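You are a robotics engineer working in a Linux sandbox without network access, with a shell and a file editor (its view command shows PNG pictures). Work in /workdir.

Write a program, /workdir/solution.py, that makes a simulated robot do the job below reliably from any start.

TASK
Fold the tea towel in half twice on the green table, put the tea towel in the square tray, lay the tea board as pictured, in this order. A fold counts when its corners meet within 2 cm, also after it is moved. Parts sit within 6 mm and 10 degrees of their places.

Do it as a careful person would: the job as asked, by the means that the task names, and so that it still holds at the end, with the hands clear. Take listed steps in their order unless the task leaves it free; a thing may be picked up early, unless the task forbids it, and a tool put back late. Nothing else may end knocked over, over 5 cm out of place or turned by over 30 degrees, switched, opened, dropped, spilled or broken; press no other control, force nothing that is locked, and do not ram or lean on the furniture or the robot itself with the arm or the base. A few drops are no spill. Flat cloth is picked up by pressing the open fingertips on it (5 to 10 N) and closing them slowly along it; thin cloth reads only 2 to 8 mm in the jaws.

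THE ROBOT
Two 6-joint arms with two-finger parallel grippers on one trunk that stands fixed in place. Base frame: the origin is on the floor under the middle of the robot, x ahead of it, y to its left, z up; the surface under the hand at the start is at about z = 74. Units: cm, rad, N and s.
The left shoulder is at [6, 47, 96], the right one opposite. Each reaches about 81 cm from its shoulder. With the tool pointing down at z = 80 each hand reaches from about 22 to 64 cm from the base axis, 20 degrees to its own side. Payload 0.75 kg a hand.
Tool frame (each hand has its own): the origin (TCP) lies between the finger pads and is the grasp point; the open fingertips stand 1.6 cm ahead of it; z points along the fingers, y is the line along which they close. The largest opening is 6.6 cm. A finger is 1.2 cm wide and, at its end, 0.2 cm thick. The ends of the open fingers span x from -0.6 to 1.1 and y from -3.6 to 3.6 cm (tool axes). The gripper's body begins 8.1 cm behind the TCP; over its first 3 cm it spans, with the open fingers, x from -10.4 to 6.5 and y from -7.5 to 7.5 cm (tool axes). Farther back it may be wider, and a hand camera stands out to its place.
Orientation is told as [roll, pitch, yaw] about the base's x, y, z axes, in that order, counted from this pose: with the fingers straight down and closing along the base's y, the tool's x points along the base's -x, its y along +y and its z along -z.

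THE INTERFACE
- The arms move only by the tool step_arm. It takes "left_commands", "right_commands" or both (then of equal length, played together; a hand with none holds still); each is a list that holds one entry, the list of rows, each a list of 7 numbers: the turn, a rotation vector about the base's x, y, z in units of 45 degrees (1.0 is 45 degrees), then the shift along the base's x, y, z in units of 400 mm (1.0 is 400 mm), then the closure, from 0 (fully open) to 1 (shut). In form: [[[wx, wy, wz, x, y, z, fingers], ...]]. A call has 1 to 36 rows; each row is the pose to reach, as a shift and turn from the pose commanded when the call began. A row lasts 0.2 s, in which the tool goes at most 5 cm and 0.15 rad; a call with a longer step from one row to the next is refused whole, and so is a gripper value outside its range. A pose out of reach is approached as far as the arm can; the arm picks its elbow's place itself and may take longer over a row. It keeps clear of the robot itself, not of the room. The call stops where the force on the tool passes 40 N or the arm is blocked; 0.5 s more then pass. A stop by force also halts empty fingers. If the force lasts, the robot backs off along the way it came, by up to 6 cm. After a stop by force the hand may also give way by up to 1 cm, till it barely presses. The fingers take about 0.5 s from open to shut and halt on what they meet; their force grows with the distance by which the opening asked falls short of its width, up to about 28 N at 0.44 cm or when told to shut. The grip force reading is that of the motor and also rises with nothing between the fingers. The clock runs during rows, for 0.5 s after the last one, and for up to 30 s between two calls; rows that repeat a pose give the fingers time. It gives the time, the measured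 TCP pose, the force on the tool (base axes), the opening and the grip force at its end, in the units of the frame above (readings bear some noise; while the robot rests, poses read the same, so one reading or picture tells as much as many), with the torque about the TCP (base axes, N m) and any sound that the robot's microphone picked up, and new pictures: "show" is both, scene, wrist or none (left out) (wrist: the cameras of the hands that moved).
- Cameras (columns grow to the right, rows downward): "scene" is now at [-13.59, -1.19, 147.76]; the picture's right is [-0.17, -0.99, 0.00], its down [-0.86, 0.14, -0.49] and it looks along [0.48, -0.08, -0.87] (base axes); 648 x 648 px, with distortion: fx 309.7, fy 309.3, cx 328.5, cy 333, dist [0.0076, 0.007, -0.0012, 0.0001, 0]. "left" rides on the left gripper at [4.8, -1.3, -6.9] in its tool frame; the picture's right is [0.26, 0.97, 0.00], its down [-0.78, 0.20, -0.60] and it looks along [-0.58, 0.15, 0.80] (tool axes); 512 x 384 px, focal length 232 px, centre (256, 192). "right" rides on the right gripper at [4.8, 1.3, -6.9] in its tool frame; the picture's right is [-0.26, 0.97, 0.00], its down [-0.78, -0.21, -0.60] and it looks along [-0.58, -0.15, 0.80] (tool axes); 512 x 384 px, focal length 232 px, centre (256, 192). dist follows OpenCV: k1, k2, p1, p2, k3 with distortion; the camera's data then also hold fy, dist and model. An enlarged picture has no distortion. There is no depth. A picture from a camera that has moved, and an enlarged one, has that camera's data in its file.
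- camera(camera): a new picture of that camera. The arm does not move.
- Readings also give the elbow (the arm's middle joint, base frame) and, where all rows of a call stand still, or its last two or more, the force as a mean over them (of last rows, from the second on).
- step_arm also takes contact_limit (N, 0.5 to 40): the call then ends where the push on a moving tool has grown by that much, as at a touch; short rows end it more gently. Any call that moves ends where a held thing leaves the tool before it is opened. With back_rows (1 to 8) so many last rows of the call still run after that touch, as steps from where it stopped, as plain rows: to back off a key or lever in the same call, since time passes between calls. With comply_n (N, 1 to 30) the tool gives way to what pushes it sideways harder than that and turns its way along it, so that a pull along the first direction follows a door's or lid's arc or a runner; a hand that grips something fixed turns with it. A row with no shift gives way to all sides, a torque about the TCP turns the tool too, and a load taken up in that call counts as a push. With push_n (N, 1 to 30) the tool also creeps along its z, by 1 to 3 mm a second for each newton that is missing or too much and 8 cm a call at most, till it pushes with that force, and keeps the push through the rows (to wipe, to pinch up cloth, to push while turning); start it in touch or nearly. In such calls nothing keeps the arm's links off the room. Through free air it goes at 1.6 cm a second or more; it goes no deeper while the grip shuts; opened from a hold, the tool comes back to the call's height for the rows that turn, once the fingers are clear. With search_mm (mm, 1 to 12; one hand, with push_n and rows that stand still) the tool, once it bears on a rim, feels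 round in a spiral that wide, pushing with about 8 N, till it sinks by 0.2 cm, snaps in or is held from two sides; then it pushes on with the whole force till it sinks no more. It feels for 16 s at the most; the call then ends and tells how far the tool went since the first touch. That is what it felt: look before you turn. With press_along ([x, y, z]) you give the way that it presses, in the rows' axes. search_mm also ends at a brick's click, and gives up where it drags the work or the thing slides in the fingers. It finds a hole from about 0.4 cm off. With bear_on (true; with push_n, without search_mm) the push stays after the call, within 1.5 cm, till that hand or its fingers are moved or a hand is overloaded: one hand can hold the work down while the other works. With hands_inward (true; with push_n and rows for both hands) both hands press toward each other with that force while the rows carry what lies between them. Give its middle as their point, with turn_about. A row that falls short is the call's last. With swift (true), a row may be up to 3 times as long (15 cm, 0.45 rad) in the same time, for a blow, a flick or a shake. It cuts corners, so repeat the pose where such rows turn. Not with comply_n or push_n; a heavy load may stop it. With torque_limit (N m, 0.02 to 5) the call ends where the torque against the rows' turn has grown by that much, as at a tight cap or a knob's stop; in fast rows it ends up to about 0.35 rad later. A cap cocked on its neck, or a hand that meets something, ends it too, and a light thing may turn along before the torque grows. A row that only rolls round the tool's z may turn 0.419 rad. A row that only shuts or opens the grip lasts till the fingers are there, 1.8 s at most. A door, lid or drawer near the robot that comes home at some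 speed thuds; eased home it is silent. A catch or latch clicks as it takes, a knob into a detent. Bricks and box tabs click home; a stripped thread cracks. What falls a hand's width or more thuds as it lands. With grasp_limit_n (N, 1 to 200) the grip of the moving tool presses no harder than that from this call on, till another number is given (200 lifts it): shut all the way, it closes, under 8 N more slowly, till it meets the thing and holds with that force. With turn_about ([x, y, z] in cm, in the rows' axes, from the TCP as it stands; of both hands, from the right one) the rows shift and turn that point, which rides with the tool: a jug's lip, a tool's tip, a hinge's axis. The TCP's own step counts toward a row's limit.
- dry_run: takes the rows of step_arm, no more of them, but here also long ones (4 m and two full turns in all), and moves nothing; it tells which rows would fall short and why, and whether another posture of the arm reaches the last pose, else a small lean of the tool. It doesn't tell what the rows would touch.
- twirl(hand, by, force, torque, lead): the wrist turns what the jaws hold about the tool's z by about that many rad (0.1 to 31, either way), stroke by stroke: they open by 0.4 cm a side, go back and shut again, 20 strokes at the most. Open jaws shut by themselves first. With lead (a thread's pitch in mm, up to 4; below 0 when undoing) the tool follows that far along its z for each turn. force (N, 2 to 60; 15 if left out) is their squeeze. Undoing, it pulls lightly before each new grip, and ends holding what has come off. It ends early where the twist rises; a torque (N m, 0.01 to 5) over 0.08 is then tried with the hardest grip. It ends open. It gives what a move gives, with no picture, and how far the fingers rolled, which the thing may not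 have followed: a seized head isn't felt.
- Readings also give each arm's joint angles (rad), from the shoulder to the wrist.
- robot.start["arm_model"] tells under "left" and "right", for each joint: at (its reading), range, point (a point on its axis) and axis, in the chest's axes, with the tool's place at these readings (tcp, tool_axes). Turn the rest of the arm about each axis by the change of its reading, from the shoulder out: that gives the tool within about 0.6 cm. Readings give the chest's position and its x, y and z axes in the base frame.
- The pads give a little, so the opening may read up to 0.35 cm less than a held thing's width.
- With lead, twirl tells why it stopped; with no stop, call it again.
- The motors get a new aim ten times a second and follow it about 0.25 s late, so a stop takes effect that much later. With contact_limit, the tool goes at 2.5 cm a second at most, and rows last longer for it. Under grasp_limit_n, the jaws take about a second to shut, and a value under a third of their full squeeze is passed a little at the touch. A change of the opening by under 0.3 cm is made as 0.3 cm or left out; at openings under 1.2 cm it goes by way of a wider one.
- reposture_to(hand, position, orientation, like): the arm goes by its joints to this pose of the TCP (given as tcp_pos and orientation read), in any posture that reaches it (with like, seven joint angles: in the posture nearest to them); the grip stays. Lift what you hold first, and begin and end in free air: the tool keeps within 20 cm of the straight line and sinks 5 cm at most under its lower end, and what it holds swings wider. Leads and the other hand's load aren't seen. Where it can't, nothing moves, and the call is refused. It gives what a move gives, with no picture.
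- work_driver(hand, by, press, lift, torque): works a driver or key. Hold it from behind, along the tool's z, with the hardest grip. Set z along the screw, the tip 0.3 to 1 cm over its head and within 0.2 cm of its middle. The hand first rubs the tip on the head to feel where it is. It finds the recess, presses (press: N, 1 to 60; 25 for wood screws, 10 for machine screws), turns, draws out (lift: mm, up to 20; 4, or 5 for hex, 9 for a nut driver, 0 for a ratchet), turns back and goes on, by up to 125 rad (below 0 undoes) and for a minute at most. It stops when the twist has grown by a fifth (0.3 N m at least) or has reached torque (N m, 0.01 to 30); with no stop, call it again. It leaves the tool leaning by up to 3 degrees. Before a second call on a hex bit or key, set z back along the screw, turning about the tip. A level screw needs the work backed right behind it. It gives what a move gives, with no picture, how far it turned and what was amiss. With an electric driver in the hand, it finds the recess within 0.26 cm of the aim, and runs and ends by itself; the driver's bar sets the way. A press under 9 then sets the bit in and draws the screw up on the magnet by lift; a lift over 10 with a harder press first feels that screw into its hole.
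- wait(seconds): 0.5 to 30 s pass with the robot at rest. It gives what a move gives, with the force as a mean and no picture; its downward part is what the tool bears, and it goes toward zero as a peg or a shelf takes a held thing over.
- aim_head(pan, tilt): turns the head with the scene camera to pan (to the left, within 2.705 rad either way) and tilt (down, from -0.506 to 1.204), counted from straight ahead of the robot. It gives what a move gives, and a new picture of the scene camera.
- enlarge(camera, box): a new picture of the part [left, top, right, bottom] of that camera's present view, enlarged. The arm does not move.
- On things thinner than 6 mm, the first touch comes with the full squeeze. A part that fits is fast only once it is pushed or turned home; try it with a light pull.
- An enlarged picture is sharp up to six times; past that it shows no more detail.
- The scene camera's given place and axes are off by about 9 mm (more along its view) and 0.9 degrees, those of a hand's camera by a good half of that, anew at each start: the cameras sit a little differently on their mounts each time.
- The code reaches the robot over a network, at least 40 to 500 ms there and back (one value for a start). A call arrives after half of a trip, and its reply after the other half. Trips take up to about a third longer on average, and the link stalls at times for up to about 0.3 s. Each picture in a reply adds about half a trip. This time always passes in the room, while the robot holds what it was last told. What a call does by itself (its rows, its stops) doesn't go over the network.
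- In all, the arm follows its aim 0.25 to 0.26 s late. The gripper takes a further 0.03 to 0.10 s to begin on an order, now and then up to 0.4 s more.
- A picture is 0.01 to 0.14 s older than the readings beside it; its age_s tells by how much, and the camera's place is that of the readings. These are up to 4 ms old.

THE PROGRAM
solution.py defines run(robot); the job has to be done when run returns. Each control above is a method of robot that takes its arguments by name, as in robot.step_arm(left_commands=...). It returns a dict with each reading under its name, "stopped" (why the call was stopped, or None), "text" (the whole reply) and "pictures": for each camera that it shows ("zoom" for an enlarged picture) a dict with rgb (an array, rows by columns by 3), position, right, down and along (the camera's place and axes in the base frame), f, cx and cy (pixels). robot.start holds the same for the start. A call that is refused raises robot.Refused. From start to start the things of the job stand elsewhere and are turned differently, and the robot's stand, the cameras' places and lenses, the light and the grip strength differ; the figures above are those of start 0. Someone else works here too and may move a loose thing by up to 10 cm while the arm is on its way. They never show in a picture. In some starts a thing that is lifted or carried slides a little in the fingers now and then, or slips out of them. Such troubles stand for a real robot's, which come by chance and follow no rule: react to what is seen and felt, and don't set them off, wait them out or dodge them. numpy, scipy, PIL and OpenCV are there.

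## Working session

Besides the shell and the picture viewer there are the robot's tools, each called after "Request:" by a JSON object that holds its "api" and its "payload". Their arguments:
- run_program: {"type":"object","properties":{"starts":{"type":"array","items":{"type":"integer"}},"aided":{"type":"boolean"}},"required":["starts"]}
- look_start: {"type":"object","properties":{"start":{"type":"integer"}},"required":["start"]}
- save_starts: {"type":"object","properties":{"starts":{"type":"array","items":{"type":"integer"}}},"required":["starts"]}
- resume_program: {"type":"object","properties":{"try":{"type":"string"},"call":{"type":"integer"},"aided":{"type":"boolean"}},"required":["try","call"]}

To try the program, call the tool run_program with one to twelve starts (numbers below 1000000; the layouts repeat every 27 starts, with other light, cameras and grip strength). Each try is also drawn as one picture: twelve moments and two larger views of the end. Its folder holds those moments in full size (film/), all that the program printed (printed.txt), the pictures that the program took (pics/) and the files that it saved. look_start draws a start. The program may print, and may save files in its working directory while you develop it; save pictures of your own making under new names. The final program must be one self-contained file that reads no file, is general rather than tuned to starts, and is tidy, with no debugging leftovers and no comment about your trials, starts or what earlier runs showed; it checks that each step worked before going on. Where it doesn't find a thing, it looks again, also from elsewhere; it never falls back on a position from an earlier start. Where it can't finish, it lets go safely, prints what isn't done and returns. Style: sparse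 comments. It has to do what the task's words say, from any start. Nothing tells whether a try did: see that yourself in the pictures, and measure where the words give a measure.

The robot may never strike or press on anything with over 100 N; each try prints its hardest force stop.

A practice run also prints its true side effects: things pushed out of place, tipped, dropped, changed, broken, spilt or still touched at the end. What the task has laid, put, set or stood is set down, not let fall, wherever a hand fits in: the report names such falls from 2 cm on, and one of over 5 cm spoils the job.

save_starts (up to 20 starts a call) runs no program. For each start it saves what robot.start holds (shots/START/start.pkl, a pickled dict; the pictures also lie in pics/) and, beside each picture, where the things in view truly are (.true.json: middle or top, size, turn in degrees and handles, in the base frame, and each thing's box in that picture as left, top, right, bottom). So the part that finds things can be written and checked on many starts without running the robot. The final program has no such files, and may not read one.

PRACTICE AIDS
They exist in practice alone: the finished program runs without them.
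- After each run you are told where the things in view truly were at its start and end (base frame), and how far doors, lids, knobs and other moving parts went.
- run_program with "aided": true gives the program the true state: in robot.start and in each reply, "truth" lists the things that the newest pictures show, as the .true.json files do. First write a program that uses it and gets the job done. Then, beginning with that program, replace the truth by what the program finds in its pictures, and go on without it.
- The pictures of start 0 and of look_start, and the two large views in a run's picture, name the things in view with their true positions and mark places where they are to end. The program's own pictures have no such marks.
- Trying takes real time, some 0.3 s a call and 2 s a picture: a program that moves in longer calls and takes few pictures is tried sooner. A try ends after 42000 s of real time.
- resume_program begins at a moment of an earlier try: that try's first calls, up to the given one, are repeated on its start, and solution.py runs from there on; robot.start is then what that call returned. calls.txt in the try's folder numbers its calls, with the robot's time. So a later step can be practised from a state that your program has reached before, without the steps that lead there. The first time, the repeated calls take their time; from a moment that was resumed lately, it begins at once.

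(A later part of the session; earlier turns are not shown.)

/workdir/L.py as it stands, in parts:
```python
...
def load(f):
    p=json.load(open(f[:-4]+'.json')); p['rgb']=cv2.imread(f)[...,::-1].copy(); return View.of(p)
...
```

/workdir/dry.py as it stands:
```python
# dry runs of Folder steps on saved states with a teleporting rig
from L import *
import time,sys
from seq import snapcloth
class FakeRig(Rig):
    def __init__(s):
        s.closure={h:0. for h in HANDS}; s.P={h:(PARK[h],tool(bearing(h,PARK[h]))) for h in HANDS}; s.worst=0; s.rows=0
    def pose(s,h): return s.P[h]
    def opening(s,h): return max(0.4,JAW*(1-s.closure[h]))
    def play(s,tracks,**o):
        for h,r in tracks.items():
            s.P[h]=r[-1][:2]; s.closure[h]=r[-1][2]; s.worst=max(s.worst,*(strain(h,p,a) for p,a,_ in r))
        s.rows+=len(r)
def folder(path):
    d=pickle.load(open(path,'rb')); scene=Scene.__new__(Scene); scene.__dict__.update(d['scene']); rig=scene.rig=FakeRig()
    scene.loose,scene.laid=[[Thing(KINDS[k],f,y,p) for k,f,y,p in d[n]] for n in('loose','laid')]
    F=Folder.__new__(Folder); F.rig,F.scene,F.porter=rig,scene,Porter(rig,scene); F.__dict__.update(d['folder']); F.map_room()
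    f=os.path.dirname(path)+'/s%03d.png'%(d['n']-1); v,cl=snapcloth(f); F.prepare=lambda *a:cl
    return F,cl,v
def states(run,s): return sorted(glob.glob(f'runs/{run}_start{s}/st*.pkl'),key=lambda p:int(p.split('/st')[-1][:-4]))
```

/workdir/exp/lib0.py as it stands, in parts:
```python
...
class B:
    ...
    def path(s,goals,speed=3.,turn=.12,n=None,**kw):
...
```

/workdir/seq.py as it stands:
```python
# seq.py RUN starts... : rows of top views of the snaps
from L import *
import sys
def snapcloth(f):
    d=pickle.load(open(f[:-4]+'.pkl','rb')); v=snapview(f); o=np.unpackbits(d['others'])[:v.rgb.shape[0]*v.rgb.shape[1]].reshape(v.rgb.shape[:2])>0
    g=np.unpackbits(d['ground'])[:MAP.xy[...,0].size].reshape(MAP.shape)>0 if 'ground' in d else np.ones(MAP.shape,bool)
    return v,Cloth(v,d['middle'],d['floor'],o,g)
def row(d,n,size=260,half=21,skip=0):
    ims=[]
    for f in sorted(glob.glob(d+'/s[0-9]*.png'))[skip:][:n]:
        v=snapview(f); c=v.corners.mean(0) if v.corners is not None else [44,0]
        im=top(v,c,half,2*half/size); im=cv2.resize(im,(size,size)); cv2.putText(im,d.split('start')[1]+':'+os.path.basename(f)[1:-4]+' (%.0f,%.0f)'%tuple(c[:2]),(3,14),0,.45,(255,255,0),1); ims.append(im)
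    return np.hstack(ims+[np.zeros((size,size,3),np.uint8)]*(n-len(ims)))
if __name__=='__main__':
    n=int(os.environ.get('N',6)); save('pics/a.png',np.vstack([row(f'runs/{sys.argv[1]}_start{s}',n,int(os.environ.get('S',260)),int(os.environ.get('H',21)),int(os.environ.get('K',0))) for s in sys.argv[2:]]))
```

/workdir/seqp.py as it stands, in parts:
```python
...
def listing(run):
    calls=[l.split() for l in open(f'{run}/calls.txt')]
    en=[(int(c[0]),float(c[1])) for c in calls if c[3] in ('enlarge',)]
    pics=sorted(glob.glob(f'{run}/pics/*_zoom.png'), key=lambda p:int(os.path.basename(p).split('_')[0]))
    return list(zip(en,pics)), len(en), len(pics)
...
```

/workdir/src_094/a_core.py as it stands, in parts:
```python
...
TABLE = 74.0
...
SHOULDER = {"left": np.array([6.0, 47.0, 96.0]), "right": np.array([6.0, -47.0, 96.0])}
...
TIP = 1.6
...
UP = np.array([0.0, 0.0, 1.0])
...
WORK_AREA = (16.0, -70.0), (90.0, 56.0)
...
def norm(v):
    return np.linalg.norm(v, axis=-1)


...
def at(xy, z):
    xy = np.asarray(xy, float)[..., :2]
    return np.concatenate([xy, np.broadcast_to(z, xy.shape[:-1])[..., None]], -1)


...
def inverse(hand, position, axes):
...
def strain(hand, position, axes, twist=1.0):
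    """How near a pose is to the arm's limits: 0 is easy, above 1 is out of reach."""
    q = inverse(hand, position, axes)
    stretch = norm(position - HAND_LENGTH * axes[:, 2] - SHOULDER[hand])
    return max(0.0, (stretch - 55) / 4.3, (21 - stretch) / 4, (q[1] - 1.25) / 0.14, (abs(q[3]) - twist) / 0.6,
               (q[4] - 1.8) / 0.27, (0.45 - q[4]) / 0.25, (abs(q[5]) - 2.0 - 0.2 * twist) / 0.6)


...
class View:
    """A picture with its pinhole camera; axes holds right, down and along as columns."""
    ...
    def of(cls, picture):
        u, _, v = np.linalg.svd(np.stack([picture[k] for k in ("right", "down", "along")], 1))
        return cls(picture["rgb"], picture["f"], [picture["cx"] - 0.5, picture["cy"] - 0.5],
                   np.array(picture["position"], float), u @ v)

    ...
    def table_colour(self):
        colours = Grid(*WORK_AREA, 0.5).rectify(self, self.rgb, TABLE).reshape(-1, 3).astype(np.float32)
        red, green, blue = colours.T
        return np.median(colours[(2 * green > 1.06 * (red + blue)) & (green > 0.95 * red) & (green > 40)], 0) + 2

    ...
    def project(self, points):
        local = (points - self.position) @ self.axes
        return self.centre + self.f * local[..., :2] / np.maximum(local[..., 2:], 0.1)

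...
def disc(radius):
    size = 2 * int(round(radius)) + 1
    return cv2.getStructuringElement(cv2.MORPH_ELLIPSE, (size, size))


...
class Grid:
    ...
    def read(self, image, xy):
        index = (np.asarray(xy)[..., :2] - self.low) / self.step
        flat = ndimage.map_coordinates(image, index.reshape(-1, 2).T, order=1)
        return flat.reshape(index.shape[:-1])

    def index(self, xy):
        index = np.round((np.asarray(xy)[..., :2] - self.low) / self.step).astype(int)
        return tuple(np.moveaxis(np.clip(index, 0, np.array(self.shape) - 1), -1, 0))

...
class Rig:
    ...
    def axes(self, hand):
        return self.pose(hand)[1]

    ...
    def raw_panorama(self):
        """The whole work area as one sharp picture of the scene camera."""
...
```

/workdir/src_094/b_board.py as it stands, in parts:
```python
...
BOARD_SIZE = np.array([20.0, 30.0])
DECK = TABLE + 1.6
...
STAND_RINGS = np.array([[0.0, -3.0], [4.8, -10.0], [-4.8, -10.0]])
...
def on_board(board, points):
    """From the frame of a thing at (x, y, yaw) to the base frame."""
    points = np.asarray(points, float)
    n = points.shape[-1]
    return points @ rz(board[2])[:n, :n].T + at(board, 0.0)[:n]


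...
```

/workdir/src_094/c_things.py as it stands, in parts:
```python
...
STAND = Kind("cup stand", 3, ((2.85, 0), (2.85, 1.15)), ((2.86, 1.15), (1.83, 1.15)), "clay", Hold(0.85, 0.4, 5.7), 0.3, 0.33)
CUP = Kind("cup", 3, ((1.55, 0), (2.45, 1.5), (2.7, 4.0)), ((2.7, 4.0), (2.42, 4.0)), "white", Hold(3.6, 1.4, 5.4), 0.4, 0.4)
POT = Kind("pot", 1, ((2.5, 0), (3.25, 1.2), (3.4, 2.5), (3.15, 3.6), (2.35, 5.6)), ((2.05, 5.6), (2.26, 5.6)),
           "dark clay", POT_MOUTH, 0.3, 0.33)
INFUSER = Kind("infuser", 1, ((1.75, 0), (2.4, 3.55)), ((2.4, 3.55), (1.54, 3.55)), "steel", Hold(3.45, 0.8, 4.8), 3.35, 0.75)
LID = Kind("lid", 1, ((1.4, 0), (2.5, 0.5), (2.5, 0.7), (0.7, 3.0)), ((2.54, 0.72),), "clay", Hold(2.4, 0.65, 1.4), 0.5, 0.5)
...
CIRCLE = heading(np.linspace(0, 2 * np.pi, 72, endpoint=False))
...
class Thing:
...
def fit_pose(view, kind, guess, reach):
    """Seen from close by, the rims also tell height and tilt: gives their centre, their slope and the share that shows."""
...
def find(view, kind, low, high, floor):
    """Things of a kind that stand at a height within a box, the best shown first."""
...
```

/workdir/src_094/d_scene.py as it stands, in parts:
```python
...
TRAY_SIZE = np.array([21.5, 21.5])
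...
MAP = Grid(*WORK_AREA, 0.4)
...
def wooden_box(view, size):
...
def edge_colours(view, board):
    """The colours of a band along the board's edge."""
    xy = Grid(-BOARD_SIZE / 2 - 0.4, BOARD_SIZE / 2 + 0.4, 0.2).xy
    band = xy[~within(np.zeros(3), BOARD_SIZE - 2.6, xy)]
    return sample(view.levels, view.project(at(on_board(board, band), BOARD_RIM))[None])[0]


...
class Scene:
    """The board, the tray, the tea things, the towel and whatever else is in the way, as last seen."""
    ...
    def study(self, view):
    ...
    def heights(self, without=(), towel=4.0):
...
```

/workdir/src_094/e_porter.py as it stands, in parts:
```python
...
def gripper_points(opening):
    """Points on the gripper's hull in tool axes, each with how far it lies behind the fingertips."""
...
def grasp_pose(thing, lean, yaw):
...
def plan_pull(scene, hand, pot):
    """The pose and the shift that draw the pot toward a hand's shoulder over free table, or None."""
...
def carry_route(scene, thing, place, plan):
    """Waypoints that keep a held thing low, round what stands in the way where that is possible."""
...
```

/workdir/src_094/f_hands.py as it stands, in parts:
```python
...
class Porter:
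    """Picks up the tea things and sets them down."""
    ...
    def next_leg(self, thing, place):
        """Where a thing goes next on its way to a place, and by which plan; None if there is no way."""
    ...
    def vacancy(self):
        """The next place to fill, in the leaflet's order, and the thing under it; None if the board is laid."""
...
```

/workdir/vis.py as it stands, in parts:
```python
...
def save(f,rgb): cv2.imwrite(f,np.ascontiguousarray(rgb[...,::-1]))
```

```bash
cd /workdir && sed -n 130,462p src/a_core.py
```

```text
def true_pose(hand, position, axes, errors):
    q = inverse(hand, position, axes)
    position, axes = forward(hand, q + joint_errors(q, errors))
    tilt = turn([errors[15], errors[16], 0])
    return SHOULDER[hand] + errors[12:15] + tilt @ (position - SHOULDER[hand]), tilt @ axes


def nominal_pose(hand, position, axes, errors):
    tilt = turn([errors[15], errors[16], 0]).T
    q = inverse(hand, SHOULDER[hand] + tilt @ (position - SHOULDER[hand] - errors[12:15]), tilt @ axes)
    return forward(hand, q - joint_errors(q, errors))


def friction(q):
    """How far each joint trails its aim while it slides."""
    return np.array([0.0027, 0.0128 + 0.0116 * abs(np.sin(q[1])), 0.008, 0.0015, 0.004, 0.0026])


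def sag(q):
    return np.array([0.0, 0.03 * np.sin(q[1]), 0.0, 0.0, 0.0, 0.0])


def within_limits(aims):
    """Split the steps of all hands where one is too long for a row."""
    split = {hand: rows[:1] for hand, rows in aims.items()}
    for k in range(len(next(iter(aims.values()))) - 1):
        steps = {hand: (rows[k + 1][0] - rows[k][0], turn_vector(rows[k + 1][1] @ rows[k][1].T))
                 for hand, rows in aims.items()}
        count = 1 + int(max(max(norm(shift) / 4.9, norm(spin) / 0.147) for shift, spin in steps.values()))
        for hand, (shift, spin) in steps.items():
            position, axes, _ = aims[hand][k]
            split[hand] += [(position + part * shift, turn(part * spin) @ axes, aims[hand][k + 1][2])
                            for part in np.arange(1, count + 1) / count]
    return split


def strain(hand, position, axes, twist=1.0):
    """How near a pose is to the arm's limits: 0 is easy, above 1 is out of reach."""
    q = inverse(hand, position, axes)
    stretch = norm(position - HAND_LENGTH * axes[:, 2] - SHOULDER[hand])
    return max(0.0, (stretch - 55) / 4.3, (21 - stretch) / 4, (q[1] - 1.25) / 0.14, (abs(q[3]) - twist) / 0.6,
               (q[4] - 1.8) / 0.27, (0.45 - q[4]) / 0.25, (abs(q[5]) - 2.0 - 0.2 * twist) / 0.6)


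def lean_to_reach(hand, point, stretch=58.0):
    """The least outward lean that brings the TCP to a point."""
    toward = bearing(hand, point)
    for lean in np.arange(0, 1.3, 0.02):
        if norm(point - HAND_LENGTH * tool(0, lean, toward)[:, 2] - SHOULDER[hand]) < stretch:
            break
    return lean


# ---------------------------------------------------------------- pictures

class View:
    """A picture with its pinhole camera; axes holds right, down and along as columns."""

    def __init__(self, rgb, f, centre, position, axes, green=None):
        self.rgb, self.f, self.centre = rgb, f, np.asarray(centre, float)
        self.position, self.axes, self.green = position, axes, green

    @classmethod
    def of(cls, picture):
        u, _, v = np.linalg.svd(np.stack([picture[k] for k in ("right", "down", "along")], 1))
        return cls(picture["rgb"], picture["f"], [picture["cx"] - 0.5, picture["cy"] - 0.5],
                   np.array(picture["position"], float), u @ v)

    def placed(self, position, axes, green=None):
        return View(self.rgb, self.f, self.centre, position, axes, green)

    def table_colour(self):
        colours = Grid(*WORK_AREA, 0.5).rectify(self, self.rgb, TABLE).reshape(-1, 3).astype(np.float32)
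        red, green, blue = colours.T
        return np.median(colours[(2 * green > 1.06 * (red + blue)) & (green > 0.95 * red) & (green > 40)], 0) + 2

    @cached_property
    def levels(self):
        """Log colours, with the green table at zero."""
        return np.log((cv2.GaussianBlur(self.rgb.astype(np.float32), (0, 0), 1.0) + 2) / self.green)

    @cached_property
    def tones(self):
        light = self.levels[..., 1]
        red, blue = self.levels[..., 0] - light, self.levels[..., 2] - light
        grey = (red > 0.06) & (red < 0.3) & (blue > -0.08) & (blue < 0.3)
        clay = (red > 0.4) & (red + blue > 0.33)
        cloth = (red + blue > 0.12) & (red < 0.26) & (blue > 0.0)
        masks = {"green": np.hypot(red, blue) < 0.085, "clay": clay, "dark clay": clay & (light < -1.45),
                 "wood": (blue < -0.25) & (np.abs(red + blue) < 0.2), "white": grey & (light > -0.45),
                 "steel": grey | ((light < -1.2) & (red < 0.4) & (blue > -0.1)), "cloth": cloth,
                 "blue": cloth & (blue > 0.125), "navy": cloth & (blue > 0.33), "lit": light > -0.4,
                 "seen": self.rgb.max(-1) > 0}
        return {name: mask.astype(np.float32) for name, mask in masks.items()}

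    def project(self, points):
        local = (points - self.position) @ self.axes
        return self.centre + self.f * local[..., :2] / np.maximum(local[..., 2:], 0.1)

    def ray(self, pixels):
        return at((np.asarray(pixels) - self.centre) / self.f, 1.0) @ self.axes.T

    def on_plane(self, pixels, z):
        rays = self.ray(pixels)
        return self.position + rays * ((z - self.position[2]) / np.minimum(rays[..., 2:], -1e-3))

    def pixels_per_cm(self, points):
        return self.f / np.maximum((points - self.position) @ self.axes[:, 2], 0.1)

    def inside(self, pixels, margin=1):
        return np.all((pixels >= margin) & (pixels < np.array(self.rgb.shape[1::-1]) - 1 - margin), -1)


def sample(image, pixels):
    pixels = np.asarray(pixels, np.float32)
    return cv2.remap(image, pixels[..., 0], pixels[..., 1], cv2.INTER_LINEAR)


def disc(radius):
    size = 2 * int(round(radius)) + 1
    return cv2.getStructuringElement(cv2.MORPH_ELLIPSE, (size, size))


def grown(mask, radius):
    return cv2.dilate(np.uint8(mask), disc(radius)) > 0


def shrunk(mask, radius):
    return cv2.erode(np.uint8(mask), disc(radius)) > 0


class Grid:
    """A patch of a level plane as an array: rows along x, columns along y."""

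    def __init__(self, low, high, step):
        self.low, self.step = np.asarray(low, float), step
        axes = [np.arange(a, b, step) for a, b in zip(low, high)]
        self.xy = np.stack(np.meshgrid(*axes, indexing="ij"), -1)
        self.shape = self.xy.shape[:2]

    def rectify(self, view, image, z):
        return sample(image, view.project(at(self.xy, z)))

    def read(self, image, xy):
        index = (np.asarray(xy)[..., :2] - self.low) / self.step
        flat = ndimage.map_coordinates(image, index.reshape(-1, 2).T, order=1)
        return flat.reshape(index.shape[:-1])

    def index(self, xy):
        index = np.round((np.asarray(xy)[..., :2] - self.low) / self.step).astype(int)
        return tuple(np.moveaxis(np.clip(index, 0, np.array(self.shape) - 1), -1, 0))

    def distance_to(self, mask):
        return cv2.distanceTransform(np.uint8(~mask), cv2.DIST_L2, cv2.DIST_MASK_PRECISE).clip(0, 1e3) * self.step

    def outline(self, mask):
        return self.low + self.step * cv2.convexHull(np.argwhere(mask).astype(np.int32))[:, 0]

    def peak(self, image):
        return self.xy[np.unravel_index(np.argmax(image), self.shape)]

    def ring_mean(self, image, inner, outer):
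        n = int(outer / self.step) + 1
        radius = np.hypot(*np.mgrid[-n:n + 1, -n:n + 1]) * self.step
        kernel = ((radius >= inner) & (radius <= outer)).astype(np.float32)
        return cv2.filter2D(image.astype(np.float32), -1, kernel / kernel.sum(), borderType=cv2.BORDER_CONSTANT)


# ---------------------------------------------------------------- the robot

class Rig:
    """The robot in true coordinates: readings and commands pass through the calibration."""

    def __init__(self, robot):
        self.robot, self.reading = robot, robot.start
        self.errors = {hand: ARM_USUAL for hand in HANDS}
        self.head_errors = np.zeros(6)
        self.closure = {hand: 0.0 for hand in HANDS}
        self.aim = {hand: self.joints(hand) - sag(self.joints(hand)) for hand in HANDS}
        self.lens = {name: View.of(picture) for name, picture in robot.start["pictures"].items()}
        self.green = {name: view.table_colour() for name, view in self.lens.items()}
        self.mount = {}
        for hand in HANDS:
            position, axes = self.read_pose(hand)
            self.mount[hand] = (axes.T @ (self.lens[hand].position - position), axes.T @ self.lens[hand].axes)

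    def read_pose(self, hand):
        axes = Rotation.from_euler("xyz", self.reading[hand + "_orientation"]).as_matrix() @ FINGERS_DOWN
        return np.array(self.reading[hand + "_tcp_pos"]), axes

    def pose(self, hand):
        return true_pose(hand, *self.read_pose(hand), self.errors[hand])

    def position(self, hand):
        return self.pose(hand)[0]

    def axes(self, hand):
        return self.pose(hand)[1]

    def opening(self, hand):
        return self.reading[hand + "_opening"]

    def true_camera(self, camera, view, errors=None):
        """Where a camera really is, given the place that came with its picture."""
        if camera == "scene":
            errors = self.head_errors if errors is None else errors
            return view.position + errors[3:], turn(errors[:3]) @ view.axes
        errors = self.errors[camera] if errors is None else errors
        offset, turned = self.mount[camera]
        axes = view.axes @ turned.T
        position, axes = true_pose(camera, view.position - axes @ offset, axes, errors)
        return position + axes @ (offset + errors[9:12]), axes @ turned @ turn(errors[6:9])

    def calibrated(self, camera, view):
        return view.placed(*self.true_camera(camera, view), self.green[camera])

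    def camera_now(self, camera):
        lens = self.lens[camera]
        if camera != "scene":
            position, axes = self.read_pose(camera)
            lens = lens.placed(position + axes @ self.mount[camera][0], axes @ self.mount[camera][1])
        return self.calibrated(camera, lens)

    def aim_head(self, pan, tilt):
        self.reading = self.robot.aim_head(pan=pan, tilt=tilt)
        self.lens["scene"] = View.of(self.reading["pictures"]["scene"])

    def raw_look(self, camera, points, margin=0.0):
        """A picture enlarged on some points, with a margin in cm round them."""
        lens = self.camera_now(camera)
        size = np.array(lens.rgb.shape[1::-1])
        points = np.reshape(points, (-1, 3))
        pixels, pad = lens.project(points), margin * lens.pixels_per_cm(points)[:, None]
        low, high = (pixels - pad).min(0), (pixels + pad).max(0)
        box = size * np.clip(np.max((high - low) / size), 1 / 6, 1)
        if box[0] > 0.9 * size[0] and camera != "scene":
            return View.of(self.robot.camera(camera=camera)["pictures"][camera])
        corner = np.clip((low + high - box) / 2, 0, size - box)
        reply = self.robot.enlarge(camera=camera, box=[int(v) for v in (*corner, *(corner + box))])
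        return View.of(reply["pictures"]["zoom"])

    def look(self, camera, points, margin=0.0):
        return self.calibrated(camera, self.raw_look(camera, points, margin))

    def raw_panorama(self):
        """The whole work area as one sharp picture of the scene camera."""
        tiles = [self.raw_look("scene", at([[21, y + 19], [21, y - 19], [96, y]], TABLE), 2) for y in (-44, -6, 32)]
        f = max(tile.f for tile in tiles)
        lows = [-tile.centre * f / tile.f for tile in tiles]
        highs = [low + np.array(tile.rgb.shape[1::-1]) * f / tile.f for low, tile in zip(lows, tiles)]
        origin = np.min(lows, 0)
        size = tuple((np.max(highs, 0) - origin).astype(int).tolist())
        canvas = np.zeros((size[1], size[0], 3), np.uint8)
        for tile, low in zip(tiles, lows):
            affine = np.c_[np.eye(2) * f / tile.f, low - origin]
            covered = cv2.warpAffine(np.full(tile.rgb.shape[:2], 255, np.uint8), affine, size) == 255
            canvas[covered] = cv2.warpAffine(tile.rgb, affine, size)[covered]
        return View(canvas, f, -origin, tiles[0].position, tiles[0].axes)

    def joints(self, hand):
        return inverse(hand, *self.read_pose(hand))

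    def play(self, tracks, **options):
        """Run rows of true (position, axes, closure) for one or both hands; tells why it stopped."""
        before = {hand: self.joints(hand) for hand in tracks}
        aims, ends = {}, {}
        for hand, rows in tracks.items():
            q = before[hand]
            slack = np.clip(q - sag(q) - self.aim[hand], -friction(q), friction(q))
            aims[hand] = [(*forward(hand, q - slack - sag(q)), self.closure[hand])]
            for position, axes, closure in rows:
                last, q = q, inverse(hand, *nominal_pose(hand, position, axes, self.errors[hand]))
                slack = np.clip(slack - 8 * wrap(q - last), -friction(q), friction(q))
                aims[hand].append((*forward(hand, q - slack - sag(q)), closure))
            ends[hand] = q, slack
        stopped = self.send(within_limits(aims), options)
        for hand in tracks:
            q, (end, slack) = self.joints(hand), ends[hand]
            slid = (np.abs(q - before[hand]) > 0.004) & (np.abs(slack) >= friction(end)) | ("push_n" in options)
            self.aim[hand] = q - sag(q) - np.clip(slack + ~slid * (q - end), -friction(q), friction(q))
        return stopped

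    def send(self, aims, options):
        for first in range(0, len(next(iter(aims.values()))) - 1, 36):
            commands = {}
            for hand, rows in aims.items():
                (position, axes, _), *rows = rows[first:first + 37]
                commands[hand + "_commands"] = [[
                    [*(turn_vector(a @ axes.T) / (np.pi / 4)).tolist(), *((p - position) / 40).tolist(),
                     float(np.clip(closure, 0, 1))] for p, a, closure in rows]]
                self.closure[hand] = rows[-1][2]
            self.reading = self.robot.step_arm(**commands, **options)
            if self.reading["stopped"]:
                return self.reading["stopped"]
        return None

    def move(self, goals, speed=4.2, spin=0.125, rows=1, **options):
        """Go through waypoints (position, axes, opening) in straight lines; None keeps a value."""
        state = {}
        for hand in goals:
            position, axes = self.pose(hand)
            state[hand] = np.r_[position, lean_and_yaw(hand, position, axes), self.closure[hand]]
        tracks = {hand: [] for hand in goals}
        for waypoints in zip(*goals.values()):
            ends = {}
            for hand, (position, axes, opening) in zip(goals, waypoints):
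                end = ends[hand] = state[hand].copy()
                if position is not None:
                    end[:3] = position
                if axes is not None:
                    end[3:6] = lean_and_yaw(hand, end[:3], axes)
                if opening is not None:
                    end[6] = 1 - opening / JAW
            count = int(np.ceil(max(rows, *(max(norm((ends[h] - state[h])[:3]) / speed,
                                                norm((ends[h] - state[h])[3:6]) / spin) for h in goals))))
            for hand in goals:
                for s in np.linspace(state[hand], ends[hand], count + 1)[1:]:
                    tracks[hand].append((s[:3], turn([s[3], s[4], 0]) @ tool(s[5]), s[6]))
            state = ends
        return self.play(tracks, **options)

    def go(self, hand, position=None, axes=None, opening=None, **options):
        return self.move({hand: [(position, axes, opening)]}, **options)

    def park(self, hands=HANDS):
        goals = {}
        for hand in hands:
            position = self.position(hand)
            raised = at(position, max(position[2], 92))
            goals[hand] = [(raised, None, None), (PARK[hand], tool(bearing(hand, PARK[hand])), JAW)]
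        self.move(goals)
```

```bash
cd /workdir && cat L.py && cat > d44.py <<'EOF'
from dry import *
import json
from PIL import Image
def raw(run,n):
    p=f'runs/{run}/pics/{n:03d}_zoom'; j=json.load(open(p+'.json')); j['rgb']=np.array(Image.open(p+'.png').convert('RGB')); return View.of(j)
def start_view(run):
    return None
class R2(FakeRig):
    def __init__(s,tiles): FakeRig.__init__(s); s.tiles=list(tiles)
    def raw_look(s,*a): return s.tiles.pop(0)
def pano(run,ns):
    v=R2([raw(run,n) for n in ns]).raw_panorama(); v.green=v.table_colour(); return v
if __name__=='__main__':
    v=pano('094_start155',(523,524,525))
    print(wooden_box(v,BOARD_SIZE),wooden_box(v,TRAY_SIZE),BOARD_SIZE)
    for k in (POT,INFUSER,LID):
        print(k.name,[(np.round(t.foot,1),round(t.proof,2),round(t.yaw,2)) for t in find(v,k,*WORK_AREA,TABLE) if t.proof>0.55])
EOF
python d44.py
```

```text
import glob,json,pickle,os
exec(''.join(open(f).read() for f in sorted(glob.glob('/workdir/src/*.py'))))
np.set_printoptions(linewidth=200,suppress=True,precision=2)
def load(f):
    p=json.load(open(f[:-4]+'.json')); p['rgb']=cv2.imread(f)[...,::-1].copy(); return View.of(p)
def save(f,rgb): cv2.imwrite(f,np.ascontiguousarray(rgb[...,::-1]))
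def asview(d): return View(d['rgb'],d['f'],d['centre'],d['position'],d['axes'])
def rig_of(d):
    c=pickle.load(open(d+'/calib.pkl','rb')); r=Rig.__new__(Rig); r.errors=c['errors']; r.head_errors=c['head']; r.mount=c['mount']; r.green={k:load(d+f'/pics/000_{k}.png').table_colour() for k in ('scene','left','right')}; return r,c
def snapview(f):
    d=pickle.load(open(f[:-4]+'.pkl','rb')); v=View(cv2.imread(f)[...,::-1].copy(),d['f'],d['centre'],d['position'],d['axes'],d['green']); v.corners=d['corners']; return v
def top(v,c,half=19,step=.04,z=TABLE+.1,marks=()):
    g=Grid(np.array(c[:2])-half,np.array(c[:2])+half-step/2,step); im=np.ascontiguousarray(g.rectify(v,v.rgb,z))
    for k,p in enumerate(marks):
        i,j=g.index(p); cv2.circle(im,(int(j),int(i)),4,(255,0,0),1)
    return np.ascontiguousarray(im[::-1,::-1])
[ 47.72 -38.35   1.56] [62.6  21.42  1.53] [20. 30.]
pot [(array([ 76. , -39.7,  74. ]), np.float64(0.95), np.float64(6.04))]
infuser [(array([ 67.1, -33.9,  74. ]), np.float64(0.84), 0.0)]
lid [(array([ 66.9, -44. ,  74. ]), np.float64(0.88), 0.0), (array([ 82.4, -42.4,  74. ]), np.float64(0.81), 0.0), (array([ 37.7, -43.2,  74. ]), np.float64(0.57), 0.0)]
```

```bash
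cd /workdir && cat > d45.py <<'EOF'
from d44 import *
v=pano('094_start155',(523,524,525)); v.position=v.position+[1.3,0,0]
rig=FakeRig(); board=np.array([48.8,-38.5,np.radians(-90)])
scene=Scene.__new__(Scene); scene.rig,scene.board,scene.tray=rig,board,None
scene.board_box,scene.board_edge=wooden_box(v,BOARD_SIZE),edge_colours(v,board); scene.loose=[]
scene.laid=[Thing(STAND,r) for r in at(on_board(board,STAND_RINGS),DECK)]; scene.laid+=[Thing(CUP,s.foot+0.8*UP) for s in scene.laid]
scene.study(v); print([(t.kind.name,t.foot) for t in scene.loose],scene.board)
P=Porter(rig,scene); pot=[t for t in scene.loose if t.kind is POT][0]
place,_=P.vacancy(); print(place.foot,place.yaw,pot.yaw,norm((pot.foot-SHOULDER['right'])[:2]))
print('pull',plan_pull(scene,'right',pot))
stop,plan=P.next_leg(pot,place); print(stop.foot,stop.yaw,plan)
H=scene.heights([pot]); p0,a0=grasp_pose(pot,plan.lean,pot.yaw+plan.taking); off=a0.T@(pot.foot-p0)
for p,a,_ in carry_route(scene,pot,stop,plan):
    foot=p+a@off; pts=p+gripper_points(0.75)[0]@a.T; c=pts[:,2]-cv2.dilate(H.astype(np.float32),disc(3))[MAP.index(pts)]; k=c.argmin()
    q=inverse('right',p,a)
    print('foot',foot,'under',H[MAP.index(foot)].round(1),'hull',c.min().round(1),gripper_points(0.75)[0][k],pts[k],'strain',round(strain('right',p,a),2),'q',q)
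pickle.dump(0,open('/tmp/x','wb'))
EOF
python d45.py; sed -n 60,130p src/a_core.py
```

```text
[('pot', array([ 77.36, -39.68,  74.  ])), ('infuser', array([ 68.44, -33.92,  74.  ])), ('lid', array([ 68.24, -44.04,  74.  ]))] [ 48.8  -38.5   -1.57]
[ 57.6 -38.5  75.6] -1.5707963267948966 6.03883921190038 71.73445476198988
pull None
[ 52.4 -19.6  74. ] 11.623892818282235 Plan(cost=np.float64(4.691036551200858), hand='right', lean=np.float64(0.6632251157578453), taking=np.float64(0.17453292519943295), setting=np.float64(0.17453292519943295))
foot [ 77.36 -39.68  75.7 ] under 74.0 hull 4.7 [ 6.5  0.  -6.4] [ 68.13 -37.3   82.27] strain 0.87 q [0.08 1.32 0.5  0.32 0.62 0.08]
foot [ 76.63 -42.02  76.8 ] under 74.0 hull 6.6 [ 0.6  -0.68  1.6 ] [ 77.16 -40.03  80.63] strain 0.64 q [0.06 1.25 0.62 0.25 0.56 0.18]
foot [ 74.4  -44.23  78.7 ] under 74.0 hull 8.5 [ 0.6  -0.68  1.6 ] [ 75.1  -42.3   82.54] strain 0.11 q [0.05 1.11 0.83 0.19 0.48 0.29]
foot [ 72.   -45.16  78.7 ] under 74.0 hull 7.3 [ 1.37 -1.83 -1.9 ] [ 69.62 -44.2   84.27] strain 0.28 q [0.05 1.02 1.01 0.1  0.38 0.42]
foot [ 69.6 -45.2  78.7] under 75.6 hull 5.9 [ 0.75 -0.91  0.9 ] [ 69.9  -43.52  82.88] strain 0.57 q [ 0.07  0.94  1.15 -0.05  0.31  0.61]
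foot [ 67.2  -45.19  78.7 ] under 75.9 hull 5.5 [ 0.6  -0.68  1.6 ] [ 68.25 -43.43  82.54] strain 0.78 q [ 0.08  0.87  1.28 -0.27  0.26  0.88]
foot [ 64.8  -44.87  78.7 ] under 74.0 hull 6.0 [ 0.   -0.68  1.6 ] [ 66.3  -43.5   82.88] strain 0.88 q [ 0.11  0.82  1.4  -0.55  0.23  1.22]
foot [ 62.4  -43.76  78.7 ] under 75.6 hull 6.3 [ 0.6  -0.68  1.6 ] [ 63.61 -42.1   82.54] strain 0.87 q [ 0.15  0.76  1.5  -0.84  0.23  1.57]
foot [ 60.01 -41.96  77.9 ] under 75.6 hull 6.0 [0.6  0.68 1.6 ] [ 61.92 -39.26  82.21] strain 0.8 q [ 0.21  0.73  1.59 -1.14  0.25  1.93]
foot [ 58.06 -39.6   77.9 ] under 75.6 hull 4.4 [ 3.5 -7.5 -8.1] [ 47.83 -40.69  84.81] strain 0.62 q [ 0.28  0.7   1.65 -1.25  0.29  2.1 ]
foot [ 57.57 -37.2   77.3 ] under 75.6 hull 3.8 [ 3.5 -7.5 -8.1] [ 47.33 -38.16  84.21] strain 0.45 q [ 0.34  0.73  1.63 -1.27  0.34  2.18]
foot [ 57.09 -34.8   77.9 ] under 75.6 hull 4.4 [ 3.5 -7.5 -8.1] [ 46.84 -35.63  84.81] strain 0.33 q [ 0.4   0.72  1.61 -1.2   0.4   2.16]
foot [ 56.81 -32.4   77.9 ] under 75.6 hull 5.9 [0.6  0.38 1.6 ] [ 58.7  -30.03  82.11] strain 0.26 q [ 0.46  0.74  1.57 -1.15  0.46  2.16]
foot [ 56.8 -30.   77.9] under 75.6 hull 5.5 [ 0.6  -0.68  1.6 ] [ 58.16 -28.46  81.74] strain 0.17 q [ 0.51  0.78  1.51 -1.1   0.52  2.15]
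foot [ 56.8 -27.6  77.9] under 74.0 hull 7.7 [ 0.6  -0.68  1.6 ] [ 58.18 -26.08  81.74] strain 0.08 q [ 0.56  0.81  1.44 -1.05  0.58  2.14]
foot [ 56.8 -25.2  77.9] under 74.0 hull 7.7 [ 0.6  -0.68  1.6 ] [ 58.21 -23.71  81.74] strain 0.0 q [ 0.61  0.85  1.36 -1.    0.64  2.13]
foot [ 56.79 -22.8   77.9 ] under 74.0 hull 7.7 [ 0.6  -0.68  1.6 ] [ 58.23 -21.34  81.74] strain 0.0 q [ 0.65  0.9   1.27 -0.96  0.71  2.12]
foot [ 56.34 -20.57  75.7 ] under 74.0 hull 5.5 [ 0.6  -0.68  1.6 ] [ 57.81 -19.13  79.54] strain 0.0 q [ 0.69  0.98  1.2  -0.96  0.75  2.18]
foot [ 54.41 -19.64  75.7 ] under 74.0 hull 5.5 [ 0.6  -0.68  1.6 ] [ 55.92 -18.25  79.54] strain 0.08 q [ 0.74  0.96  1.23 -0.97  0.78  2.25]
foot [ 52.4 -19.6  75.7] under 74.0 hull 5.5 [ 0.6  -0.68  1.6 ] [ 53.97 -18.27  79.54] strain 0.2 q [ 0.77  0.93  1.28 -0.98  0.82  2.32]
    return np.concatenate([xy, np.broadcast_to(z, xy.shape[:-1])[..., None]], -1)


def turn(vector):
    return cv2.Rodrigues(np.array(vector, float))[0]


def turn_vector(matrix):
    return Rotation.from_matrix(matrix).as_rotvec()


def rx(a):
    return turn([a, 0, 0])


def ry(a):
    return turn([0, a, 0])


def rz(a):
    return turn([0, 0, a])


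def tool(yaw, lean=0.0, toward=0.0):
    """Tool axes: turned by yaw about the vertical, then the fingers leant toward a heading."""
    return turn([lean * np.sin(toward), -lean * np.cos(toward), 0]) @ rz(yaw) @ FINGERS_DOWN


def bearing(hand, point):
    return angle_of(np.asarray(point)[:2] - SHOULDER[hand][:2])


def lean_and_yaw(hand, position, axes):
    """Split tool axes into a lean vector and a yaw on the branch that the wrist can roll to."""
    side = np.cross(-UP, axes[:, 2])
    lean = unit(side) * np.arctan2(norm(side), -axes[2, 2])
    yaw = angle_of((turn(-lean) @ axes @ FINGERS_DOWN)[:, 0])
    q = inverse(hand, position, axes)
    middle = q[0] - 0.3 * q[5]
    return np.append(lean[:2], middle + wrap(yaw - middle))


def forward(hand, q):
    waist = rz(q[0])
    forearm = waist @ ry(q[1] + q[2] - np.pi / 2)
    wrist = SHOULDER[hand] + UPPER_ARM * (waist @ ry(q[1]))[:, 2] + FOREARM * forearm[:, 0]
    axes = forearm @ rx(q[3]) @ ry(q[4]) @ rx(q[5]) @ FLANGE
    return wrist + HAND_LENGTH * axes[:, 2], axes


def inverse(hand, position, axes):
    wrist = position - HAND_LENGTH * axes[:, 2] - SHOULDER[hand]
    waist = angle_of(wrist)
    cosine = (wrist @ wrist - UPPER_ARM ** 2 - FOREARM ** 2) / (2 * UPPER_ARM * FOREARM)
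    elbow = np.arccos(np.clip(cosine, -1, 1))
    shoulder = (np.arctan2(norm(wrist[:2]), wrist[2])
                - np.arctan2(FOREARM * np.sin(elbow), UPPER_ARM + FOREARM * np.cos(elbow)))
    m = (rz(waist) @ ry(shoulder + elbow - np.pi / 2)).T @ axes @ FLANGE.T
    return np.array([waist, shoulder, elbow, np.arctan2(m[1, 0], -m[2, 0]),
                     np.arccos(np.clip(m[0, 0], -1, 1)), np.arctan2(m[0, 1], m[0, 2])])


# An arm's errors: six encoder offsets, turn and shift of its camera, shift and tilt of its base, the shoulder's sag.
ARM_SPREAD = np.r_[0.012, 0.008, 0.008, 0.04, 0.03, 0.05, [0.007] * 3, [0.4] * 3, 0.45, 0.25, 0.12, 0.003, 0.003, 0.001]
ARM_USUAL = np.r_[np.zeros(17), 0.0015]


def joint_errors(q, errors):
    moment = np.sin(q[1]) + 0.7 * np.sin(q[1] + q[2]) + 0.2 * np.sin(q[1] + q[2] + q[4])
    return errors[:6] + [0, errors[17] * moment, 0, 0, 0, 0]
```

```bash
cd /workdir && sed -n 75,180p src/c_things.py && cat > d46.py <<'EOF'
exec(open('d45.py').read().split("H=scene.heights")[0])
p0,a0=grasp_pose(pot,plan.lean,pot.yaw+plan.taking); off=a0.T@(pot.foot-p0); upv=a0.T@UP
st=load('runs/094_start155/pics/000_right.png'); print(st.position)
j=json.load(open('runs/094_start155/pics/000_right.json')); print(j)
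mp=np.array([4.8,1.3,-6.9]); ma=np.array([[-0.26,0.97,0],[-0.78,-0.21,-0.6],[-0.58,-0.15,0.8]]).T; u,_,w=np.linalg.svd(ma); ma=u@w
out=[]
for n in (537,543,551):
    v=raw('094_start155',n); v.green=st.table_colour(); A=v.axes@ma.T; p=v.position-A@mp; foot=p+A@off; up=A@upv
    print(n,'tcp',p,'foot',foot,'up',up)
    c,slope,proof=fit_pose(v,POT,foot,0.7); print('   fit',c-POT.to_rim,slope,proof)
    im=np.ascontiguousarray((255*(v.rgb/255)**0.7).astype(np.uint8))
    B=A@a0.T
    for r,h in list(POT.outline)+list(POT.rims):
        for x in v.project(foot+at(r*CIRCLE,h)@B.T): cv2.circle(im,(int(x[0]),int(x[1])),1,(0,255,0) if h>5.5 else (255,255,0),-1)
    for x in v.project(p+np.array([[0,s*0.4,TIP] for s in(1,-1)])@A.T): cv2.circle(im,(int(x[0]),int(x[1])),4,(0,0,255),-1)
    out.append(im)
save('pics/a.png',np.hstack(out))
EOF
python d46.py
```

```text
    hull = cv2.convexHull(np.round(np.reshape(pixels, (-1, 2))).astype(np.int32))
    cv2.fillConvexPoly(mask, hull, value)
    return mask


def silhouette(view, thing):
    mask = np.zeros(view.rgb.shape[:2], np.uint8)
    fill_hull(mask, view.project(thing.foot + np.vstack([at(r * CIRCLE, z) for r, z in thing.kind.outline])))
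    for limb in POT_LIMBS if thing.kind is POT else ():
        points = thing.foot + at(limb[:, :1] * heading(thing.yaw), limb[:, 1])
        discs = view.project(points)[:, None] + (limb[:, 2] * view.pixels_per_cm(points))[:, None, None] * CIRCLE
        for k in range(len(limb) - 1):
            fill_hull(mask, discs[k:k + 2])
    return mask


def edges(view, grid, centre):
    """The products of the picture's slopes on the level plane through a point."""
    pixel = 1 / grid.step / view.pixels_per_cm(centre)
    blur = max(0.7, 0.6 * pixel)
    plane = cv2.GaussianBlur(grid.rectify(view, view.levels, centre[2]), (0, 0), blur)
    dx, dy = (slope * np.float32(np.hypot(blur, 1.2 * pixel)) for slope in np.gradient(plane, axis=(0, 1)))
    return np.stack([dx * dx, dx * dy, dy * dy]).sum(-1)


def edge_votes(products, c, s):
    """How clearly edges show that run across the direction (c, s), from 0 to 1."""
    xx, xy, yy = products
    across = np.abs(c * c * xx + 2 * c * s * xy + s * s * yy)
    edge = np.maximum(np.sqrt(across) - 2 * np.sqrt(np.abs(xx + yy - across)), 0)
    return edge / (edge + 0.08)


def fit_rims(view, kind, guess, reach):
    """The foot near a guess at which a kind's rims show best, and the share of them that shows."""
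    step, n = 0.04, int(reach / 0.04)
    half = n + int(max(kind.rims)[0] / step) + 3
    products = edges(view, Grid(guess[:2] - half * step, guess[:2] + (half + 0.5) * step, step), guess + kind.to_rim)
    votes = []
    for (radius, _), (c, s) in product(kind.rims, CIRCLE.tolist()):
        i, j = round(half - n + radius * c / step), round(half - n + radius * s / step)
        votes.append(edge_votes(products[:, i:i + 2 * n + 1, j:j + 2 * n + 1], c, s))
    score = cv2.GaussianBlur(np.mean(votes, 0), (0, 0), 1.0)
    i, j = np.unravel_index(np.argmax(score), score.shape)
    return guess + [(i - n) * step, (j - n) * step, 0], np.mean(np.array(votes)[:, i, j] > 0.25)


def fit_pose(view, kind, guess, reach):
    """Seen from close by, the rims also tell height and tilt: gives their centre, their slope and the share that shows."""
    sight = guess + kind.to_rim - view.position
    sight = sight / sight[2]
    level = [fit_rims(view, kind, guess + rise * sight, reach) for rise in np.arange(-1.2, 1.21, 0.15)]
    rims, normals = np.vstack([radius * CIRCLE for radius, _ in kind.rims]), np.tile(CIRCLE, (len(kind.rims), 1))
    steps = np.random.default_rng(0).standard_normal((12, 200, 5)) * [0.12, 0.12, 0.25, 0.08, 0.08]
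    fits = []
    for foot, _ in sorted(level, key=lambda fit: -fit[1])[:4]:
        centre = foot + kind.to_rim
        grid = Grid(centre[:2] - 4.5, centre[:2] + 4.5, 0.03)
        products, best = edges(view, grid, centre), np.zeros(5)
        for size, step in zip(np.geomspace(1, 0.08, len(steps)), steps):
            trials = best + size * step
            middles, slopes = centre + at(trials, 0.0) + trials[:, 2:3] * sight, trials[:, 3:]
            rises = slopes @ rims.T
            points = middles[:, None] + at(rims - rises[..., None] * slopes[:, None] / 2, rises)
            cells = (view.on_plane(view.project(points), centre[2])[..., :2] - grid.low) / grid.step
            votes = edge_votes([sample(image, cells[..., ::-1]) for image in products], *normals.T)
            good = np.argsort(0.3 * norm(slopes) ** 2 - votes.mean(1))[:8]
            best = trials[good].mean(0)
        fits.append((votes[good].mean(), middles[good].mean(0), best[3:], np.mean(votes[good] > 0.25)))
    return max(fits, key=lambda fit: fit[0])[1:]


def pot_yaw(view, foot):
    pixel, pad = view.project(foot + 3 * UP), 9 * view.pixels_per_cm(foot)
    (left, top), (right, bottom) = np.maximum(pixel - pad, 0).astype(int), (pixel + pad).astype(int)
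    part = View(view.rgb[top:bottom, left:right], view.f, view.centre - [left, top], view.position, view.axes)
    red, light, blue = np.moveaxis(view.levels[top:bottom, left:right], -1, 0)
    worth = np.clip((red + blue - 2 * light - 0.22) / 0.15, -1, 1) * (red - light > 0.2) - (red - light < 0.1)

    def best(yaws):
        return max(yaws, key=lambda yaw: (worth * silhouette(part, Thing(POT, foot, yaw))).sum())

    return best(best(np.radians(np.arange(0, 360, 5))) + np.radians(np.arange(-4, 5)))


def find(view, kind, low, high, floor):
    """Things of a kind that stand at a height within a box, the best shown first."""
    grid = Grid(np.subtract(low, 4), np.add(high, 4), 0.2)
    edge, height = kind.rims[0]
    face = grid.rectify(view, view.tones[kind.face], floor + height)
    match = grid.ring_mean(face, 0, edge - 0.25) - 0.65 * grid.ring_mean(face, edge + 0.3, edge + 1.0)
    match = cv2.GaussianBlur(match, (0, 0), 1.5) * np.all((grid.xy >= low) & (grid.xy <= high), -1)
    found = []
    for _ in range(15):
        if match.max() < 0.4:
            break
        guess = at(grid.peak(match), floor)
        match[norm(grid.xy - guess[:2]) < 3.0] = 0
        foot, proof = fit_rims(view, kind, guess, 0.8)
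        if proof > 0.4:
            found.append(Thing(kind, foot, pot_yaw(view, foot) if kind is POT else 0.0, proof))
    return sorted(found, key=lambda thing: -thing.proof)
[('pot', array([ 77.36, -39.68,  74.  ])), ('infuser', array([ 68.44, -33.92,  74.  ])), ('lid', array([ 68.24, -44.04,  74.  ]))] [ 48.8  -38.5   -1.57]
[ 57.6 -38.5  75.6] -1.5707963267948966 6.03883921190038 71.73445476198988
pull None
[ 52.4 -19.6  74. ] 11.623892818282235 Plan(cost=np.float64(4.691036551200858), hand='right', lean=np.float64(0.6632251157578453), taking=np.float64(0.17453292519943295), setting=np.float64(0.17453292519943295))
[ 30.73 -21.04 114.76]
{'position': [30.73, -21.04, 114.76], 'right': [0.2565, 0.9665, -0.0111], 'down': [0.7808, -0.2004, 0.5918], 'along': [0.5696, -0.1604, -0.806], 'f': 231.8, 'cx': 256.0, 'cy': 192.0, 'age_s': 0.019}
537 tcp [ 54.05 -18.24  81.7 ] foot [ 52.9  -19.92  76.07] up [-0.02 -0.01  1.  ]
   fit [ 52.7  -20.12  75.83] [ 0.02 -0.14] 0.3984375
543 tcp [ 53.81 -18.01  83.07] foot [ 52.8  -19.02  77.25] up [-0.04 -0.12  0.99]
   fit [ 52.5  -19.96  76.85] [ 0.13 -0.07] 0.3967013888888889
551 tcp [ 53.   -17.46  81.74] foot [ 51.81 -18.55  75.97] up [-0.01 -0.11  0.99]
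   fit [ 51.46 -19.58  75.42] [-0.06 -0.02] 0.4201388888888889
```

View /workdir/pics/a.png

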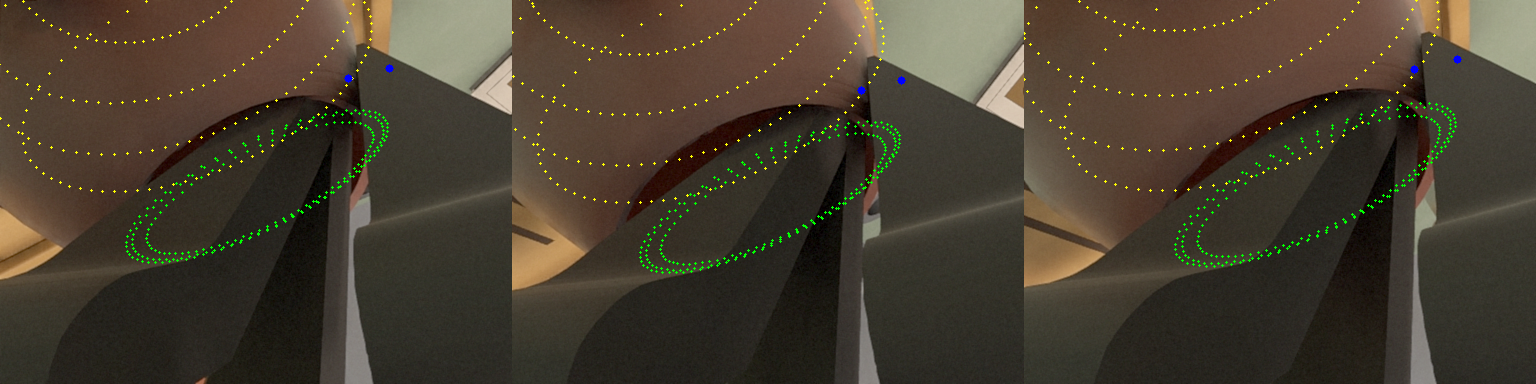

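```bash
cd /workdir && cat > seqc.py <<'EOF'
# the close looks at the towel in an unaided run
import sys, json, os, numpy as np
from PIL import Image, ImageDraw
from seqp import listing
run=sys.argv[1]; t0,t1=float(sys.argv[2]),float(sys.argv[3]); W=int(sys.argv[4]) if len(sys.argv)>4 else 200; cols=1600//W
L,a,b=listing(run)
sel=[]
for k,((n,t),p) in enumerate(L):
    j=json.load(open(p[:-4]+'.json'))
    if j['position'][2]<135: continue
    prev=[L[k-i][0][0]==n-i for i in (1,2,3)] if k>=3 else [0,0,0]
    nxt=k+1<len(L) and L[k+1][0][0]==n+1
    if t0<=t<=t1 and (all(prev) or not prev[0] and not nxt): sel.append((n,t,p))
rows=(len(sel)+cols-1)//cols
M=Image.new('RGB',(cols*W,rows*W))
for k,(n,t,p) in enumerate(sel):
    im=Image.open(p).convert('RGB'); im.thumbnail((W,W)); d=ImageDraw.Draw(im); d.rectangle([0,0,110,11],fill='black'); d.text((2,0),f'{n} {t:.0f}s p{os.path.basename(p).split("_")[0]}',fill='yellow')
    M.paste(im,(k%cols*W,k//cols*W))
M.save('pics/a.png'); print(len(sel))
EOF
python seqc.py runs/094_start153 0 2000 200
```

```text
44
```

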